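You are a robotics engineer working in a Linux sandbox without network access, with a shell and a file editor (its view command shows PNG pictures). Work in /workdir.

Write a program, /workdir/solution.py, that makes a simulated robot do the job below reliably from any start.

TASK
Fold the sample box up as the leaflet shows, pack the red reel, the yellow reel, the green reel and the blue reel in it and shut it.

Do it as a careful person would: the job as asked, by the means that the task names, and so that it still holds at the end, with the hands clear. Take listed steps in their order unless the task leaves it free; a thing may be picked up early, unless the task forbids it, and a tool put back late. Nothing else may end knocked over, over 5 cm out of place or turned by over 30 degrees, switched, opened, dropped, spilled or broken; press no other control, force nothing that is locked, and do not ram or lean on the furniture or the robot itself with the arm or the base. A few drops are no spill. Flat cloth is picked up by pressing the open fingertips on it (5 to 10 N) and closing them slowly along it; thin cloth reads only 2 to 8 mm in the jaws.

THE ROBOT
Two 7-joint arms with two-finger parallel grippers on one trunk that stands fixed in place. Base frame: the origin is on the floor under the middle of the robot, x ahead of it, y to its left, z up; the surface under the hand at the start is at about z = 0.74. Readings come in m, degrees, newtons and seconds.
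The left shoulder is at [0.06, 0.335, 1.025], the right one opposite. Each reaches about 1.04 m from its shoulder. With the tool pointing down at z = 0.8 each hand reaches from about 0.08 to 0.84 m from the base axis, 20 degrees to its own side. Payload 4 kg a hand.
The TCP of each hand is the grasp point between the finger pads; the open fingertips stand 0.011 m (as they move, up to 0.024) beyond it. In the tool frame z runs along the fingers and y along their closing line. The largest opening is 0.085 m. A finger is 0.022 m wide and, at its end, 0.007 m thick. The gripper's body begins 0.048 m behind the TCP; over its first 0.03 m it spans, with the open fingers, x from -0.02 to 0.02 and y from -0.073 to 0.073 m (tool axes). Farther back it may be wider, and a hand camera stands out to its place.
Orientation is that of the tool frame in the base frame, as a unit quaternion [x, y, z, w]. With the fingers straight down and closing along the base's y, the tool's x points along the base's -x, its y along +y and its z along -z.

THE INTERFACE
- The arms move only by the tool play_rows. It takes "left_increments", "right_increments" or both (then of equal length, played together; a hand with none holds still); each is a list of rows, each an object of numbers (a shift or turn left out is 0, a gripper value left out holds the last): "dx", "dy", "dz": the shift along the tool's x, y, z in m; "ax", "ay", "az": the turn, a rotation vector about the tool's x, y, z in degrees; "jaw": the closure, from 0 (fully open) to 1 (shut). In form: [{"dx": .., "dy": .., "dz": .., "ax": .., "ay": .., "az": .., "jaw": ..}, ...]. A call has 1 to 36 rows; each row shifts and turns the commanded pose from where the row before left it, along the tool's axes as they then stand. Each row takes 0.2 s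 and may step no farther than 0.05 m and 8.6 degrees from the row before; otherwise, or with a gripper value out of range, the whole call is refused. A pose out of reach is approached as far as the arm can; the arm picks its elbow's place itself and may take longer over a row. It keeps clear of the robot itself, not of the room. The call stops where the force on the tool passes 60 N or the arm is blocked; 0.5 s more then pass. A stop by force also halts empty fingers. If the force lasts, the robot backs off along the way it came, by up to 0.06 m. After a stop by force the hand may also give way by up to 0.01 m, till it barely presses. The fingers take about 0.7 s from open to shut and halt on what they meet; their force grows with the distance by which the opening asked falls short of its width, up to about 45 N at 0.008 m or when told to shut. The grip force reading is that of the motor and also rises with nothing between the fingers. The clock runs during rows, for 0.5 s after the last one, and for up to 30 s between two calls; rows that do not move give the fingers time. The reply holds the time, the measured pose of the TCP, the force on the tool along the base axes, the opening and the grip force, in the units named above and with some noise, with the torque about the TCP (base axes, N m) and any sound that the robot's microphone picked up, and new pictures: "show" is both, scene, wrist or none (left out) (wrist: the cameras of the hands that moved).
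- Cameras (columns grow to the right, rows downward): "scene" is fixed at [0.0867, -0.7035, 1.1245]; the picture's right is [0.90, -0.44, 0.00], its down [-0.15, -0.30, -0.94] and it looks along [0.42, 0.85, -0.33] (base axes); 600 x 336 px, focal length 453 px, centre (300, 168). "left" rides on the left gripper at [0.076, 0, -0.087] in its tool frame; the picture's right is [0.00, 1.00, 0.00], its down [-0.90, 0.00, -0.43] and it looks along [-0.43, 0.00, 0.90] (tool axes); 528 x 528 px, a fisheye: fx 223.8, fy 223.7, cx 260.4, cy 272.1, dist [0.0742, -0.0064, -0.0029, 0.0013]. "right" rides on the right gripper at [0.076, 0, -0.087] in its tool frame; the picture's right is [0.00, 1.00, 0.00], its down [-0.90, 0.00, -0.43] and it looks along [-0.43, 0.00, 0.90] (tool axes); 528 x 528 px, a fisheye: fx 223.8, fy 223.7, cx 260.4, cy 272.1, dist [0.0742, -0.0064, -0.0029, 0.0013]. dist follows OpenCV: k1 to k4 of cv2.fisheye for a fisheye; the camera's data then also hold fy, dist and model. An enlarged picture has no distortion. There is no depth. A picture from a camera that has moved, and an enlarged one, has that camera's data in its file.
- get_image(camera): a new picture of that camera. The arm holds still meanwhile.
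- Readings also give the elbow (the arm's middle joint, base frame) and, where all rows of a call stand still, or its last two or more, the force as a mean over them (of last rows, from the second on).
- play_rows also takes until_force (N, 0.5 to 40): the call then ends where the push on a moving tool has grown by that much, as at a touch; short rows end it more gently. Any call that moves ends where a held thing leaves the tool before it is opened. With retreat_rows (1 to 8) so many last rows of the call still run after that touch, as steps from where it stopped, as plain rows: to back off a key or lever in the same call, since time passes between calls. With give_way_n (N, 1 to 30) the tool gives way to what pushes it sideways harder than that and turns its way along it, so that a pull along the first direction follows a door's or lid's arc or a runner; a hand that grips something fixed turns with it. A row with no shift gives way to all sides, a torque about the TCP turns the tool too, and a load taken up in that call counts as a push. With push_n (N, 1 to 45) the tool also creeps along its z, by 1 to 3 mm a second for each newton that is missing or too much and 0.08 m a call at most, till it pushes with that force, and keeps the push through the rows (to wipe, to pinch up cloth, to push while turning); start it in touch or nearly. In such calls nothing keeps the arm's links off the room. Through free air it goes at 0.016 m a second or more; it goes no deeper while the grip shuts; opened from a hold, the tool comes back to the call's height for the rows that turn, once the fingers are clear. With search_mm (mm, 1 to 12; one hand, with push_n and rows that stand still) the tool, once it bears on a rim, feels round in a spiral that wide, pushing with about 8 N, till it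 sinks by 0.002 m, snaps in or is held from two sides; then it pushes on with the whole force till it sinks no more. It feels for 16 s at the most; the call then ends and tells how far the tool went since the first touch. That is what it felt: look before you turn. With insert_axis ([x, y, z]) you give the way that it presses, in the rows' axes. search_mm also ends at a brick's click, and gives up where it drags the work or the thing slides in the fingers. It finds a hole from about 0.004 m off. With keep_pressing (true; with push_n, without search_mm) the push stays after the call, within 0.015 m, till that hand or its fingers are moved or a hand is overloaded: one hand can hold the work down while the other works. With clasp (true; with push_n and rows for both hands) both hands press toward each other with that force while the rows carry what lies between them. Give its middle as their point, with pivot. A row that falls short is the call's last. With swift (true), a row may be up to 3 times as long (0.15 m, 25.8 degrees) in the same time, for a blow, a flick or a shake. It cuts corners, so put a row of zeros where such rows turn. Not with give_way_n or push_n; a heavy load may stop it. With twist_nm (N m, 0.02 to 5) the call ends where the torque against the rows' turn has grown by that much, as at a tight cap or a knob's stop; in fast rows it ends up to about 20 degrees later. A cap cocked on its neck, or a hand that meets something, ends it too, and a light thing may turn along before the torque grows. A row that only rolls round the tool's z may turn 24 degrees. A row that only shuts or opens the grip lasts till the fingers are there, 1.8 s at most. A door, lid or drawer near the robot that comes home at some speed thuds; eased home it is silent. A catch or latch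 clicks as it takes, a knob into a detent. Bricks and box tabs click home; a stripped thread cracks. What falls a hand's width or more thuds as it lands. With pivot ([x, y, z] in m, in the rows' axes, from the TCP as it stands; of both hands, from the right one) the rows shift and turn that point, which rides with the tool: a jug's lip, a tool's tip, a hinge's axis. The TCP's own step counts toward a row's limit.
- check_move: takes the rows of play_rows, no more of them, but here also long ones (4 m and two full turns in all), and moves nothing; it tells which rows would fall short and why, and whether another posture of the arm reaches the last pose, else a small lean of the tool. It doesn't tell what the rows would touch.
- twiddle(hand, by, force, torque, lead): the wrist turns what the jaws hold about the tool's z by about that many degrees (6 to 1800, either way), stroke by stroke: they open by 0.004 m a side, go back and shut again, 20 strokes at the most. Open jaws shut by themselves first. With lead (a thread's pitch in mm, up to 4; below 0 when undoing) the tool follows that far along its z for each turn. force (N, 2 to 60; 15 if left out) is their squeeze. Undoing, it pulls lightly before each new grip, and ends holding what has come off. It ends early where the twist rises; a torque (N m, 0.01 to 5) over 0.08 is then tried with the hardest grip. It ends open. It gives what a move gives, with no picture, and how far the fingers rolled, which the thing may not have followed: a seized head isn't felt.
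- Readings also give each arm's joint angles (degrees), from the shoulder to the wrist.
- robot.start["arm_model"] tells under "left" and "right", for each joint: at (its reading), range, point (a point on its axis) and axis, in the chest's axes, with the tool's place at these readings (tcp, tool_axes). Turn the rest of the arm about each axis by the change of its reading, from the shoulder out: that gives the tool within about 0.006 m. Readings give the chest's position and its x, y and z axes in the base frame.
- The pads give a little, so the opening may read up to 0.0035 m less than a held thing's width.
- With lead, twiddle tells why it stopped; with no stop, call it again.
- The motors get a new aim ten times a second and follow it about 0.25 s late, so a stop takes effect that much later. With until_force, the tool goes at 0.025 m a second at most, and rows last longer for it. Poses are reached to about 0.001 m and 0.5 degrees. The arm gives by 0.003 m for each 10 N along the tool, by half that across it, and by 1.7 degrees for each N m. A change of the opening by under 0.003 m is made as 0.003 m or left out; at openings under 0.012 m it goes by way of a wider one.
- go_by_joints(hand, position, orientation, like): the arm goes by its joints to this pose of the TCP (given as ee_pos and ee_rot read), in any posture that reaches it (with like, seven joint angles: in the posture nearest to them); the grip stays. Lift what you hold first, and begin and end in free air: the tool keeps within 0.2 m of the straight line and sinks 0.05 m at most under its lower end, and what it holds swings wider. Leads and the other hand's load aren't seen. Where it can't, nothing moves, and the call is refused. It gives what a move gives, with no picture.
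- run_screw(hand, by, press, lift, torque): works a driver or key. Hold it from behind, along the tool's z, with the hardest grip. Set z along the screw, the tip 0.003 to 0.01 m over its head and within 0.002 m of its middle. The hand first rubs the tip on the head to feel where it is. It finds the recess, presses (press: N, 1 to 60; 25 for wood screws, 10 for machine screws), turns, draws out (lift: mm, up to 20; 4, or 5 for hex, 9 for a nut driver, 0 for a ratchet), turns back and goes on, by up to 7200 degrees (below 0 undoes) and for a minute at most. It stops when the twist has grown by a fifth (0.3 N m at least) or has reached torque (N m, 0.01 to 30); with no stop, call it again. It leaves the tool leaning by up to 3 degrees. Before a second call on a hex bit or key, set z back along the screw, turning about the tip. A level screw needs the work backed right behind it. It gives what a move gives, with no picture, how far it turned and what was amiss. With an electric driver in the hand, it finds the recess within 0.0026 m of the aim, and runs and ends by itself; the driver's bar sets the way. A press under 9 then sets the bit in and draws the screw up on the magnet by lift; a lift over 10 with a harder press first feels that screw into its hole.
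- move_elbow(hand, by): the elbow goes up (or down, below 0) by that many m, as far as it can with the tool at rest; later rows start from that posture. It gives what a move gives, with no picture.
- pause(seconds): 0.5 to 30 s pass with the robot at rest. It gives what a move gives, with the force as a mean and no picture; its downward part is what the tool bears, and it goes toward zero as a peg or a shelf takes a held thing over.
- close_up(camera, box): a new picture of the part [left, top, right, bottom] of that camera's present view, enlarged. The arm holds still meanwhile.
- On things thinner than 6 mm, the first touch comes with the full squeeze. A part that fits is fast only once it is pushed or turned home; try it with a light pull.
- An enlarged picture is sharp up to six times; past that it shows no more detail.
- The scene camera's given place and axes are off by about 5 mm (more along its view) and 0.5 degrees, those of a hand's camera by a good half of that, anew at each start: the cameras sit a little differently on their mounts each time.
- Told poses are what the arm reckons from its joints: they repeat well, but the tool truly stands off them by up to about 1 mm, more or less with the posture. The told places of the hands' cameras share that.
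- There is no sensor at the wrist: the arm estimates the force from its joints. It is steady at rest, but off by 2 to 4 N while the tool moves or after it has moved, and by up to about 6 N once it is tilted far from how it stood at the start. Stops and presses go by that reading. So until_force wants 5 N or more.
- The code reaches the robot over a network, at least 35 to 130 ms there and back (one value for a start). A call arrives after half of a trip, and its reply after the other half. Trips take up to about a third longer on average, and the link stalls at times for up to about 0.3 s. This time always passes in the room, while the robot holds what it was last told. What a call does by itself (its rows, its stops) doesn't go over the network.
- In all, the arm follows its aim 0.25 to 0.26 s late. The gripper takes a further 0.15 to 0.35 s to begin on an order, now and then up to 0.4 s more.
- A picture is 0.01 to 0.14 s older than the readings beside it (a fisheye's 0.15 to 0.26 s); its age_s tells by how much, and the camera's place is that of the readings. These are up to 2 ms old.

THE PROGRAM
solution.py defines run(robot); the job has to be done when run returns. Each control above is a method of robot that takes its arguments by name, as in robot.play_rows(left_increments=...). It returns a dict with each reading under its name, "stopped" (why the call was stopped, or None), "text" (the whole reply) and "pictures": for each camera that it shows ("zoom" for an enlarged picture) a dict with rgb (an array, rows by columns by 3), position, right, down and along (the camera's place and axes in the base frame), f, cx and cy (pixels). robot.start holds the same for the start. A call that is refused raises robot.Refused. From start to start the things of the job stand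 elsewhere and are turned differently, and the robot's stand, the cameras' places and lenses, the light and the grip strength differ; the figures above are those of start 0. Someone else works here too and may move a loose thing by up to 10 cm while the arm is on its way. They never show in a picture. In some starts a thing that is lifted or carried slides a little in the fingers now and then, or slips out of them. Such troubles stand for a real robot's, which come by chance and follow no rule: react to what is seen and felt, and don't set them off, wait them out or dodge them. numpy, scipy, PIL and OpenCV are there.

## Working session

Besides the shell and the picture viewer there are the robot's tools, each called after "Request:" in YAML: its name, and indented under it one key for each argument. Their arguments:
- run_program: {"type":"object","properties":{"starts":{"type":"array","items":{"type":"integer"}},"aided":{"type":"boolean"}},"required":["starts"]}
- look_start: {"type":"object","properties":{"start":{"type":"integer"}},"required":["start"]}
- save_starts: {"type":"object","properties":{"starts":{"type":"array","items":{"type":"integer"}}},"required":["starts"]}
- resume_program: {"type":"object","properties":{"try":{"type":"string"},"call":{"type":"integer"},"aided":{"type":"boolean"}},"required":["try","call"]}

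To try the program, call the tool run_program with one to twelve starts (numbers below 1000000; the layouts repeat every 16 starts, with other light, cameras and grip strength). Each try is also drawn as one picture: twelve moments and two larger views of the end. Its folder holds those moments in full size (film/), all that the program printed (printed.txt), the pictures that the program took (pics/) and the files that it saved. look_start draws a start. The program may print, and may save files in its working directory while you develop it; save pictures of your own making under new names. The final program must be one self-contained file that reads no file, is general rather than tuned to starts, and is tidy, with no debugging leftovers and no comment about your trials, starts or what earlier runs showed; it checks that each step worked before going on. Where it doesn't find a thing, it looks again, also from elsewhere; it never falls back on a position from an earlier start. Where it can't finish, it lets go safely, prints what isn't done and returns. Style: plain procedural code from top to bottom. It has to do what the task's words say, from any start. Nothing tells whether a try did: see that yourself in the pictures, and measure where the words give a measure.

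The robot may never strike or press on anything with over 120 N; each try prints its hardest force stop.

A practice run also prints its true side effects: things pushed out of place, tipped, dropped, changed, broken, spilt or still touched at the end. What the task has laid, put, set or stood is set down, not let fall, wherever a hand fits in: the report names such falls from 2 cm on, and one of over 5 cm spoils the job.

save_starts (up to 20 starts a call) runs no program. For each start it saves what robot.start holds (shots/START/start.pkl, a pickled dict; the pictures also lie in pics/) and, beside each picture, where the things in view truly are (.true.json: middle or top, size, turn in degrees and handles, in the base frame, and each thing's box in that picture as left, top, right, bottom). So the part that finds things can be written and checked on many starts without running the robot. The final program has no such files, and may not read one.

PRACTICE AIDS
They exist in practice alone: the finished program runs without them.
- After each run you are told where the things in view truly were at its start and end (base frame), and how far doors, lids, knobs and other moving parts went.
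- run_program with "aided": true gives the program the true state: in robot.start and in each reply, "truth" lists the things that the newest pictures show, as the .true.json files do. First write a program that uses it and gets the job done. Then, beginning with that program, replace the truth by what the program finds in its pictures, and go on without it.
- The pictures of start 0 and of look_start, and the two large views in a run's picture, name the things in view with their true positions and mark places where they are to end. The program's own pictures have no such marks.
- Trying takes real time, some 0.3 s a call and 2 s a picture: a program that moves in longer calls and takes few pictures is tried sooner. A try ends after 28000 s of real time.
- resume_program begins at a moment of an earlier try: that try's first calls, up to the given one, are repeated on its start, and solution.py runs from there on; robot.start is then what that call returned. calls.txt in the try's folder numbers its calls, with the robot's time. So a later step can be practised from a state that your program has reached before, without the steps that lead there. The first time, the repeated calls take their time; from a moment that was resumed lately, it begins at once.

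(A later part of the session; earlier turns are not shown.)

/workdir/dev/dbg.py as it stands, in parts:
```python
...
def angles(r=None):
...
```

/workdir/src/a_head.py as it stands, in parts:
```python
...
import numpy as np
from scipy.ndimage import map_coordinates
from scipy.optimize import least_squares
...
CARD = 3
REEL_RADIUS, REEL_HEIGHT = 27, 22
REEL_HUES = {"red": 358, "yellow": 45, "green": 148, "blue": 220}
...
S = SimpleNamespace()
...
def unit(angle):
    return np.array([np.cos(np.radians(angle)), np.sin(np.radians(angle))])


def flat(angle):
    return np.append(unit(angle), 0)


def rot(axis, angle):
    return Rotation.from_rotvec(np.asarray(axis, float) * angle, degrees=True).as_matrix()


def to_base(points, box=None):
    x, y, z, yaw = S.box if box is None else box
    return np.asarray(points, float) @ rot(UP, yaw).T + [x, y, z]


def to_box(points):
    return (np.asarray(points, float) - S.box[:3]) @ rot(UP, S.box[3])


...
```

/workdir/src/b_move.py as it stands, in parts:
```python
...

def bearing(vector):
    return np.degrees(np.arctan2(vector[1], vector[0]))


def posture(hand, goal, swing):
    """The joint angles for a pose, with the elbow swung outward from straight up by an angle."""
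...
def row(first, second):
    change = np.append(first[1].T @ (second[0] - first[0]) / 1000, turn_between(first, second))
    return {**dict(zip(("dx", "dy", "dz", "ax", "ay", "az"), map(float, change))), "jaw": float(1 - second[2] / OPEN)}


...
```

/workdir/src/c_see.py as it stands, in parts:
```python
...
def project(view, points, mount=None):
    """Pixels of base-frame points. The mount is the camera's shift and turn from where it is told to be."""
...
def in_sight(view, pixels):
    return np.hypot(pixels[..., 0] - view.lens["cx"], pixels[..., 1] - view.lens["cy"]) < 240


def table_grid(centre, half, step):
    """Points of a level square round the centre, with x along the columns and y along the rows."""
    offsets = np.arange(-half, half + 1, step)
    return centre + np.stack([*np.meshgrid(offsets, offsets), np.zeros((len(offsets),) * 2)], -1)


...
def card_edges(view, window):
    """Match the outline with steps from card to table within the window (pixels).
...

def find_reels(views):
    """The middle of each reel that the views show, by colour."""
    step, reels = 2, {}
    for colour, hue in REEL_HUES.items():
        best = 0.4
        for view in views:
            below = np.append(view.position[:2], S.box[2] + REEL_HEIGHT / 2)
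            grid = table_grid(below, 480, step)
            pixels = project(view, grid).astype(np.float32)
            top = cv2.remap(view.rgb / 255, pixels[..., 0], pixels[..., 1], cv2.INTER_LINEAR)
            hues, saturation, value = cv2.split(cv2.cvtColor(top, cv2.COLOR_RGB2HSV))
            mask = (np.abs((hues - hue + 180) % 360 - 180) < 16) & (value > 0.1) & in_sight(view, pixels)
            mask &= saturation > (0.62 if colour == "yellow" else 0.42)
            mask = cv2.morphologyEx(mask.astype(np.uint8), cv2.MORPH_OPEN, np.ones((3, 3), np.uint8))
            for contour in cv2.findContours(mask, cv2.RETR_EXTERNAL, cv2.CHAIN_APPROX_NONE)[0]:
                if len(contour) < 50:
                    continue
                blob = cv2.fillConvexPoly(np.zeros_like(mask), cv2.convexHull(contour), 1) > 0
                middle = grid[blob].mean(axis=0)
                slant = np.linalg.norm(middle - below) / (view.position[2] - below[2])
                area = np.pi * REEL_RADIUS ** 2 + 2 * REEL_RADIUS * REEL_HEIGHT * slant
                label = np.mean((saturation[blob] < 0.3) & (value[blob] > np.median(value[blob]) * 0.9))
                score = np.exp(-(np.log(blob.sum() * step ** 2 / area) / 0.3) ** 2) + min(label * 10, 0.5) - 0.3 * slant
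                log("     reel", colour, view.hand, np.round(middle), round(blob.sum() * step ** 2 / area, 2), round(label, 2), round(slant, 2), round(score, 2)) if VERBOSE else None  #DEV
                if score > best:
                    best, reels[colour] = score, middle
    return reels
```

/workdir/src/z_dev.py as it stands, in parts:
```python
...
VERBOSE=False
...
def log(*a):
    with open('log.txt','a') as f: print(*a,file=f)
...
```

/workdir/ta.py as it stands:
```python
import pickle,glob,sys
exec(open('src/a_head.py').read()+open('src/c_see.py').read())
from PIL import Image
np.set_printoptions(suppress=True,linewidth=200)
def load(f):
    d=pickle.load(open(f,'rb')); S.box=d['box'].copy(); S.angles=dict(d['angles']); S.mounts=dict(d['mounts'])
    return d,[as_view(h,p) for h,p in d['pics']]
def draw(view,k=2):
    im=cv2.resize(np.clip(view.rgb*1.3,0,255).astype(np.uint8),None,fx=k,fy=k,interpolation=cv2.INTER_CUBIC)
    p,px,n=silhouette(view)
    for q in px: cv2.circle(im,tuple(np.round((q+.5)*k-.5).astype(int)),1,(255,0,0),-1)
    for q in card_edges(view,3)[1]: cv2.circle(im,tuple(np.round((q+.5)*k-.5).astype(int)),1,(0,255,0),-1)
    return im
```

Request:
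resume_program:
  try: "055_start0"
  call: 214
  aided: true

```text
start 0: the program crashed; ended at 797 s after 118 calls; force stops 0; side effects: sample box front is still touched; sample box roll is still touched; sample box lid is still touched; picture: runs/057_start0/film.png
truly, at the start (base frame, m): sample box middle [0.367, -0.054, 0.741], turned 9.0 degrees; red reel middle [0.508, 0.183, 0.751], turned 90.0 degrees; sample box inside top [0.366, -0.052, 0.743], turned 9.0 degrees; yellow reel middle [0.581, 0.046, 0.751], turned -98.0 degrees; green reel middle [0.58, -0.049, 0.751], turned 155.0 degrees; blue reel middle [0.583, -0.174, 0.751], turned 90.0 degrees; sample box right back ear middle [0.457, 0.078, 0.741], turned to 0.0 degrees (shut 90.0, open 0.0); sample box right lid wing middle [0.428, 0.189, 0.741], turned to 0.0 degrees (shut 90.0, open 0.0); sample box right front ear middle [0.495, -0.152, 0.741], turned to -0.0 degrees (shut 90.0, open 0.0); sample box inner wall middle [0.394, -0.222, 0.741], turned to 0.0 degrees (shut 90.0, open 0.0); sample box wall top middle [0.39, -0.195, 0.741], turned to -0.0 degrees (shut 90.0, open 0.0); sample box front wall middle [0.385, -0.168, 0.741], turned to -0.0 degrees (shut 90.0, open 0.0); sample box right side middle [0.476, -0.036, 0.741], turned to 0.0 degrees (shut 90.0, open 0.0); sample box lid middle [0.33, 0.169, 0.741], turned to 0.0 degrees (shut 90.0, open 0.0); sample box back wall middle [0.348, 0.06, 0.741], turned to -0.0 degrees (shut 90.0, open 0.0); box leaflet middle [0.768, 0.021, 0.873], turned -93.0 degrees
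truly, at the end (base frame, m): sample box middle [0.367, -0.055, 0.741], turned 9.0 degrees; red reel middle [0.4, -0.015, 0.754], turned 163.0 degrees; sample box inside top [0.366, -0.054, 0.743], turned 9.0 degrees; yellow reel middle [0.327, -0.028, 0.754], turned 75.0 degrees; green reel middle [0.408, -0.089, 0.754], turned 90.0 degrees; blue reel middle [0.337, -0.097, 0.754], turned -53.0 degrees; sample box wall top middle [0.38, -0.143, 0.789], turned to 91.5 degrees (shut 90.0, open 0.0); sample box lid flap middle [0.356, 0.015, 0.967], turned to 72.7 degrees (shut 90.0, open 0.0); sample box front wall middle [0.381, -0.146, 0.766], turned to 89.4 degrees (shut 90.0, open 0.0); sample box inner wall middle [0.38, -0.139, 0.766], turned to 87.7 degrees (shut 90.0, open 0.0); sample box left front ear middle [0.324, -0.151, 0.765], turned to 89.6 degrees (shut 90.0, open 0.0); sample box lid middle [0.352, 0.036, 0.876], turned to 7.0 degrees (shut 90.0, open 0.0); sample box left lid wing middle [0.276, 0.006, 0.879], turned to 95.4 degrees (shut 90.0, open 0.0); sample box right lid wing middle [0.434, 0.03, 0.879], turned to 95.3 degrees (shut 90.0, open 0.0); sample box right side middle [0.452, -0.042, 0.766], turned to 91.1 degrees (shut 90.0, open 0.0); sample box left side middle [0.282, -0.069, 0.766], turned to 91.4 degrees (shut 90.0, open 0.0)
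truly, parts that move: sample box right back ear turns from 90 (shut) to 0 (open) degrees: 0 at the start, 0 to 88.4 on the way, 87.2 at the end; sample box right lid wing turns from 90 (shut) to 0 (open) degrees: 0 at the start, 0 to 96.1 on the way, 95.3 at the end; sample box right front ear turns from 90 (shut) to 0 (open) degrees: -0 at the start, -0 to 89.6 on the way, 89.6 at the end; sample box inner wall turns from 90 (shut) to 0 (open) degrees: 0 at the start, 0 to 87.7 on the way, 87.7 at the end; sample box wall top turns from 90 (shut) to 0 (open) degrees: -0 at the start, -0 to 91.5 on the way, 91.5 at the end; sample box front wall turns from 90 (shut) to 0 (open) degrees: -0 at the start, -0 to 89.4 on the way, 89.4 at the end; sample box right side turns from 90 (shut) to 0 (open) degrees: 0 at the start, 0 to 91.3 on the way, 91.1 at the end; sample box lid turns from 90 (shut) to 0 (open) degrees: 0 at the start, -1.2 to 9.7 on the way, 7 at the end
Traceback (most recent call last):
  File "solution.py", line 1122, in run
    step()
    ~~~~^^
  File "solution.py", line 1087, in shut_lid
    move(left=[on_lid(angle) for angle in (10, 20, 30, 38, 45, 55)])
    ~~~~^^^^^^^^^^^^^^^^^^^^^^^^^^^^^^^^^^^^^^^^^^^^^^^^^^^^^^^^^^^^
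  File "solution.py", line 244, in move
    raise Setback("a hand fell short of its aim")
<run_path>.Setback: a hand fell short of its aim
```

```bash
cd /workdir; ./lg | grep -v -e reached -e '^carry.*[0-9]$' | cut -c1-200
```

```text
== fold_back_wall t=491
look fit 321/370 0.82 err(-0.7 -1.2 -0.2)   box(367 -56 742 9) WT=92 FW=89 IW=88 FFE=90 FWG=95 NFE=90 FLAP=72 FS=91 NS=91 NBE=88 FBE=86
press R(-34.3 0.3 3.9) F(-2 -2 33) j6=26 sw=19
pinch L(80.8 208.0 11.6) F(-2 1 2) j6=32 sw=62 w3
swing L(81.2 142.0 106.6) F(-1 2 -7) j6=98 sw=47 w3 FBE=88 BW=60
open L(74.7 182.9 142.9) F(-0 -0 0) j6=70 sw=50 w30 FBE=87 BW=23
inspect fit 267/269 0.33 err(-0.6 -1.0 0.2) BW:23/23  NWG=96
look fit 325/337 0.42 err(-0.9 -0.4 -0.2)  
press R(-34.5 0.2 3.8) F(-2 -1 34) j6=24 sw=17
wall up L(-0.1 100.7 204.2) F(-1 2 1) j6=65 sw=22 LID=10 BW=84
 rel L(-0.2 320.0 92.0) F(-1 -1 1) j6=34 sw=15 LID=-0 BW=36
inspect fit 253/257 0.35 err(-1.0 -2.8 0.1) BW:35/36 
== pack_reels t=614
   reels r(175 216)e(-3.1 0.3) y(229 66)e(1.2 -2.6) g(212 -28)e(-0.6 -2.5) b(194 -150)e(-1.3 -1.4)
   reels r(173 216)e(-4.4 -0.4) y(227 64)e(-0.4 -4.2)
grip red lean0 L(173.2 215.3 2.6) F(0 0 2) j6=52 sw=41 w54
look fit 170/211 0.97 err(2.6 -0.7 -0.8)  
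   reels r(33 31)e(-2.1 -5.1) g(207 -28)e(-1.0 -5.1) b(193 -149)e(-1.1 -2.1)
   reels y(228 68)e(-0.5 -0.2) g(207 -32)e(-4.3 -7.6) b(193 -153)e(-2.6 -4.1)
grip yellow lean9 L(228.5 68.0 5.3) F(-0 -0 2) j6=43 sw=28 w54
look fit 173/243 1.23 err(-1.4 -2.1 -0.1)  
   reels r(43 33)e(3.4 -2.8) y(-36 34)e(-1.2 -0.7)
   reels g(209 -29)e(-2.6 -4.3)
grip green lean5 R(208.9 -28.4 4.5) F(0 0 2) j6=50 sw=31 w54
look fit 355/366 0.28 err(-0.9 -2.9 -0.4)  
   reels r(39 39)e(-1.4 1.5) y(-39 39)e(-4.5 3.1) g(33 -36)e(-3.6 0.4)
   reels b(194 -149)e(-2.2 -1.5)
grip blue lean1 R(194.2 -149.0 3.2) F(0 -0 0) j6=52 sw=34 w54
look fit 371/378 0.36 err(-0.9 -2.2 -0.2)  
   reels r(44 39)e(3.4 3.4) y(-34 39)e(0.2 3.8) g(38 -37)e(0.9 0.8) b(-32 -33)e(2.7 2.4)
== shut_lid t=752
   posture left -5 [ 100.    4.   88.  123.   -4.   57. -108.] [92.9, -6.7, 75.6, 124.8, 7.8, 57.2, -120.4]
   posture left -5 [ 109.    4.   98.  122.   -4.   58. -108.] [115.2, 8.1, 112.9, 124.0, -8.7, 59.5, -96.8]
look fit 118/145 0.23 err(-0.4 -2.1 -0.2)  
press R(0.5 -97.4 46.8) F(-2 0 16) j6=30 sw=48 w72
wall up L(0.1 107.5 204.5) F(0 0 0) j6=69 sw=34 LID=7
   #t797 ['left hand out of reach, approached as far as the arm can: row 1 (row 1: joint 1, 7 at its end (1 is at the shoulder); short by 0.018 m and 0.0 degrees)']
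```

```bash
cd /workdir; python - <<'E'
s=open('src/c_see.py').read()
a=s.index('def find_reels(views):')
s=s[:a]+'''def choose_shape(view, shapes):
    """Of these sets of crease angles, take the one whose outline the view bears out best."""
    def merit(shape):
        S.angles.update(shape)
        points, seen, _, plain = card_edges(view, 3)
        off = np.linalg.norm(project(view, to_base(points)) - seen, axis=1)
        return np.sum(2 / (1 + (off / 2) ** 2)) - plain

    S.angles.update(max(shapes, key=merit))


def top_middle(outline, below):
    """The middle of a reel's top, from the part of its outline that faces away from the camera."""
    middle = outline.mean(axis=0)
    arc = outline[(outline - middle) @ unit(bearing(middle - below)) > -8]
    return least_squares(lambda middle: np.linalg.norm(arc - middle, axis=1) - REEL_RADIUS, middle, loss="cauchy").x


def find_reels(views):
    """The middle of the top of each reel that the views show, by colour."""
    step, reels, scores = 1.5, {}, dict.fromkeys(REEL_HUES, 0.4)
    for view in views:
        below = np.append(view.position[:2], S.box[2] + REEL_HEIGHT + CARD / 2)
        grid = table_grid(below, 480, step)
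        pixels = project(view, grid).astype(np.float32)
        top = cv2.remap(view.rgb / 255, pixels[..., 0], pixels[..., 1], cv2.INTER_LINEAR)
        hues, saturation, value = cv2.split(cv2.cvtColor(top, cv2.COLOR_RGB2HSV))
        for colour, hue in REEL_HUES.items():
            mask = (np.abs((hues - hue + 180) % 360 - 180) < 16) & (value > 0.1) & in_sight(view, pixels)
            mask &= saturation > (0.62 if colour == "yellow" else 0.42)
            mask = cv2.morphologyEx(mask.astype(np.uint8), cv2.MORPH_OPEN, np.ones((3, 3), np.uint8))
            for contour in cv2.findContours(mask, cv2.RETR_EXTERNAL, cv2.CHAIN_APPROX_NONE)[0]:
                if len(contour) < 65:
                    continue
                blob = cv2.fillConvexPoly(np.zeros_like(mask), cv2.convexHull(contour), 1) > 0
                slant = np.linalg.norm(grid[blob].mean(axis=0) - below) / (view.position[2] - below[2])
                size = blob.sum() * step ** 2 / (np.pi * REEL_RADIUS ** 2 + 1.5 * REEL_RADIUS * REEL_HEIGHT * slant)
                label = np.mean((saturation[blob] < 0.3) & (value[blob] > np.median(value[blob]) * 0.9))
                score = np.exp(-(np.log(size) / 0.3) ** 2) + min(label * 10, 0.5) - 0.3 * slant
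                print("     reel", colour, view.hand, np.round(to_box(grid[blob].mean(axis=0))), round(size, 2), round(label, 2), round(slant, 2), round(score, 2)) if VERBOSE else None  #DEV
                if score > scores[colour]:
                    outline = grid[blob & ~binary_erosion(blob)][:, :2]
                    scores[colour], reels[colour] = score, np.append(top_middle(outline, below[:2]), below[2])
    return reels
'''
open('src/c_see.py','w').write(s)
s=open('src/a_head.py').read()
s=s.replace("import map_coordinates","import binary_erosion, map_coordinates")
s=s.replace('''def rot(axis, angle):''','''def bearing(vector):
    return np.degrees(np.arctan2(vector[1], vector[0]))


def rot(axis, angle):''')
open('src/a_head.py','w').write(s)
s=open('src/b_move.py').read()
s=s.replace('''def bearing(vector):
    return np.degrees(np.arctan2(vector[1], vector[0]))


''','')
open('src/b_move.py','w').write(s)
E
cat > tr.py <<'E'
exec(open('/workdir/ta.py').read()); VERBOSE=len(sys.argv)>2
for f in sorted(glob.glob(sys.argv[1])):
    d,views=load(f)
    r=find_reels(views)
    print(f[5:],d['extra'],' '.join('%s(%.1f %.1f)'%(c[0],*(p[:2]-1000*np.array(d['things'][c+' reel']['centre'][:2]))) for c,p in r.items()))
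E
python tr.py 'runs/057*/d*_reel*.pkl';  python tr.py 'runs/057*/d*_pack*.pkl'; python tr.py 'runs/05[24]*/d*_surv*.pkl'
```

```text
057_start0/d005_reels.pkl red r(-0.9 -0.3) y(-0.7 0.1) g(-1.4 -4.9) b(-1.1 0.6)
057_start0/d006_reel.pkl red r(-0.9 -1.2) y(-1.5 0.3)
057_start0/d009_reel.pkl yellow y(2.0 -2.0) g(0.4 1.0) b(-0.4 2.5)
057_start0/d012_reel.pkl green g(3.1 0.8)
057_start0/d015_reel.pkl blue b(2.3 -0.1)
057_start0/d008_packed.pkl red r(-0.6 -1.6) g(-3.1 0.4) b(-4.7 2.2)
057_start0/d011_packed.pkl yellow r(1.7 -0.5) y(-1.6 -1.3)
057_start0/d014_packed.pkl green r(0.0 0.5) y(-2.7 1.4) g(1.1 -1.0)
057_start0/d017_packed.pkl blue r(0.5 -0.4) y(-0.1 2.0) g(-3.7 -0.8) b(-0.2 -0.8)
052_start0/d001_survey.pkl None r(-3.2 -0.5) g(-3.9 -2.5) b(-5.8 0.4)
052_start7/d001_survey.pkl None r(-7.4 1.4) y(-3.9 2.6) b(-4.1 0.7) g(-4.8 -1.1)
054_start0/d001_survey.pkl None r(-2.4 -1.3) g(-3.5 -2.5) b(-5.3 0.2)
```

```bash
cd /workdir && cat > tv3.py <<'E'
exec(open('/workdir/ta.py').read())
tiles=[]
for f in sys.argv[1:]:
    d,views=load(f); row=[]
    for c in REEL_HUES:
        t=1000*np.array(d['things'][c+' reel']['centre']); t[2]+=11
        v=min(views,key=lambda v:np.linalg.norm(project(v,t)-[260,230]))
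        g=table_grid(t,45,0.45); px=project(v,g).astype(np.float32)
        im=np.clip(cv2.remap(v.rgb,px[...,0],px[...,1],cv2.INTER_CUBIC)*1.5,0,255).astype(np.uint8).copy()
        cv2.circle(im,(100,100),60,(255,255,255),1); row.append(im[:200,:200])
    tiles.append(np.hstack(row))
Image.fromarray(np.vstack([np.hstack(tiles[i:i+2]) for i in range(0,len(tiles),2)])).save('pics/m.png')
E
python tv3.py runs/052_start7/d001_survey.pkl runs/054_start0/d001_survey.pkl runs/057*/d009_reel.pkl runs/057*/d012_reel.pkl runs/057*/d017_packed.pkl runs/057*/d005_reels.pkl
```

```text
(no output)
```

View /workdir/pics/m.png

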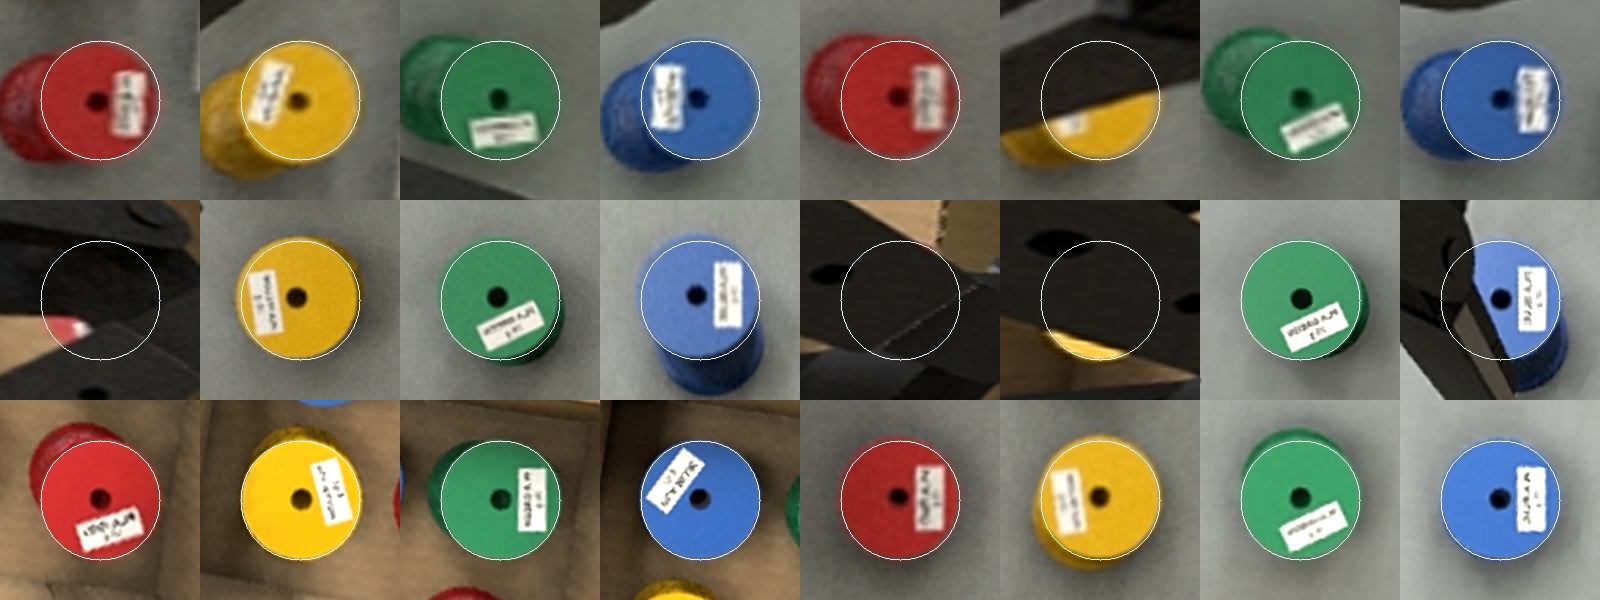

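```bash
cd /workdir && python - <<'E'
s=open('src/c_see.py').read()
a=s.index('def top_middle('); b=s.index('def find_reels(')
s=s[:a]+s[b:]
s=s.replace('''                slant = np.linalg.norm(grid[blob].mean(axis=0) - below) / (view.position[2] - below[2])
''','''                middle = grid[blob].mean(axis=0)
                slant = np.linalg.norm(middle - below) / (view.position[2] - below[2])
''')
s=s.replace('''                    outline = grid[blob & ~binary_erosion(blob)][:, :2]
                    scores[colour], reels[colour] = score, np.append(top_middle(outline, below[:2]), below[2])
''','''                    middle += flat(bearing(middle - below)) * slant * 9
                    near = np.linalg.norm(grid - middle, axis=2) < 12
                    hole = np.argmin(cv2.GaussianBlur(value, (0, 0), 2)[near])
                    scores[colour], reels[colour] = score, grid[near][hole]
''')
s=s.replace("1.5 * REEL_RADIUS * REEL_HEIGHT","1.8 * REEL_RADIUS * REEL_HEIGHT")
open('src/c_see.py','w').write(s)
s=open('src/a_head.py').read()
s=s.replace("import binary_erosion, map_coordinates","import map_coordinates")
open('src/a_head.py','w').write(s)
E
python tr.py 'runs/057*/d*_reel*.pkl';  python tr.py 'runs/057*/d*_pack*.pkl'; python tr.py 'runs/05[24]*/d*_surv*.pkl'; python tr.py 'runs/057*/d*_reels.pkl' v; sed -n '/^def look(/,/^# -.* folding/p' src/d_job.py
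```

```text
057_start0/d005_reels.pkl red r(-0.3 -1.7) y(-1.3 -1.2) g(-0.2 -2.5) b(-0.2 -0.5)
057_start0/d006_reel.pkl red r(-1.9 -1.6) y(-1.4 -1.1)
057_start0/d009_reel.pkl yellow y(-1.7 -1.8) g(-0.7 -1.3) b(-0.7 -0.8)
057_start0/d012_reel.pkl green g(0.8 -1.0)
057_start0/d015_reel.pkl blue b(1.2 -0.4)
057_start0/d008_packed.pkl red r(-0.2 -1.1) g(-1.7 -1.6) b(-1.7 0.4)
057_start0/d011_packed.pkl yellow r(1.0 -0.6) y(0.0 -1.1)
057_start0/d014_packed.pkl green r(0.4 -0.1) y(-0.6 -0.6) g(-0.1 -1.1)
057_start0/d017_packed.pkl blue r(0.5 -0.5) y(1.0 0.5) g(0.0 0.0) b(0.5 -1.0)
052_start0/d001_survey.pkl None r(-3.0 -0.3) b(-1.8 -0.5) g(-1.8 -1.0)
052_start7/d001_survey.pkl None r(-2.9 1.2) y(-2.9 0.7) g(-2.1 -0.4) b(-3.1 -0.4)
054_start0/d001_survey.pkl None r(-2.2 -1.2) b(-0.1 -0.3) g(-1.6 -0.8)
     reel red left [175. 215.  23.] 0.94 0.12 0.09 1.44
     reel yellow left [62. 91. 23.] 0.27 0.0 0.54 -0.16
     reel yellow left [227.  71.  23.] 0.93 0.1 0.46 1.31
     reel yellow left [-38. -70.  23.] 0.2 0.0 1.2 -0.36
     reel yellow left [-82. -58.  23.] 0.18 0.0 1.28 -0.38
     reel green left [210. -20.  23.] 0.78 0.18 0.76 0.77
     reel blue left [ 192. -135.   23.] 0.71 0.07 1.16 0.41
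     reel red right [177. 203.  23.] 0.99 0.08 1.12 1.16
     reel red right [-101. -349.   23.] 0.31 0.0 1.3 -0.39
     reel yellow right [226.  62.  23.] 0.95 0.08 0.64 1.28
     reel green right [210. -30.  23.] 0.84 0.15 0.31 1.13
     reel blue right [ 194. -149.   23.] 0.88 0.16 0.15 1.3
     reel blue right [-111. -417.   23.] 0.52 0.02 1.49 -0.26
057_start0/d005_reels.pkl red r(-0.3 -1.7) y(-1.3 -1.2) g(-0.2 -2.5) b(-0.2 -0.5)
def look(*hands):
    """Follow the box with these hands' cameras. Gives how far it was from where it was thought to be."""
    views, before = [snap(hand) for hand in hands], S.box
    dump("look", views)  #DEV
    if not locate_box(views):
        raise Setback("the box was not seen")
    say_fit("look")  #DEV
    return np.linalg.norm(to_box(to_base([[0, 300, 0], [0, -150, 0]], before)) - [[0, 300, 0], [0, -150, 0]], axis=1).max()


def inspect(v, names):
    """Look down on the box from over v, and measure the named creases."""
    travel(safe_height() + 30, left=(76, v, 0, OPEN), right=(60, min(v - 280, -200), None, OPEN))
    view = snap("left")
    dump("inspect", [view], names)  #DEV
    for _ in range(2):
        for name in names:
            S.angles[name] = crease_angle(view, name, np.arange(-10, 120, 1.0))
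        if not locate_box([view]):
            raise Setback("the box was not seen")
    say_fit("inspect", names)  #DEV


def attempts(what, count=4):
    """Count the tries at a step; past the last one, the job is given up."""
    yield from range(count)
    raise Unfinished(what)


def recover(trouble):
    """After a setback: raise the hands and find the box anew."""
    print("trying again:", trouble)
    log("SETBACK", trouble)  #DEV
    for _ in range(3):
        try:
            if locate_box(overview((0,))) or locate_box(overview((180,))):
                return
        except Setback:
            pass
    raise Unfinished("the box was lost from sight")


# ---------------------------------------------------------------- folding
```

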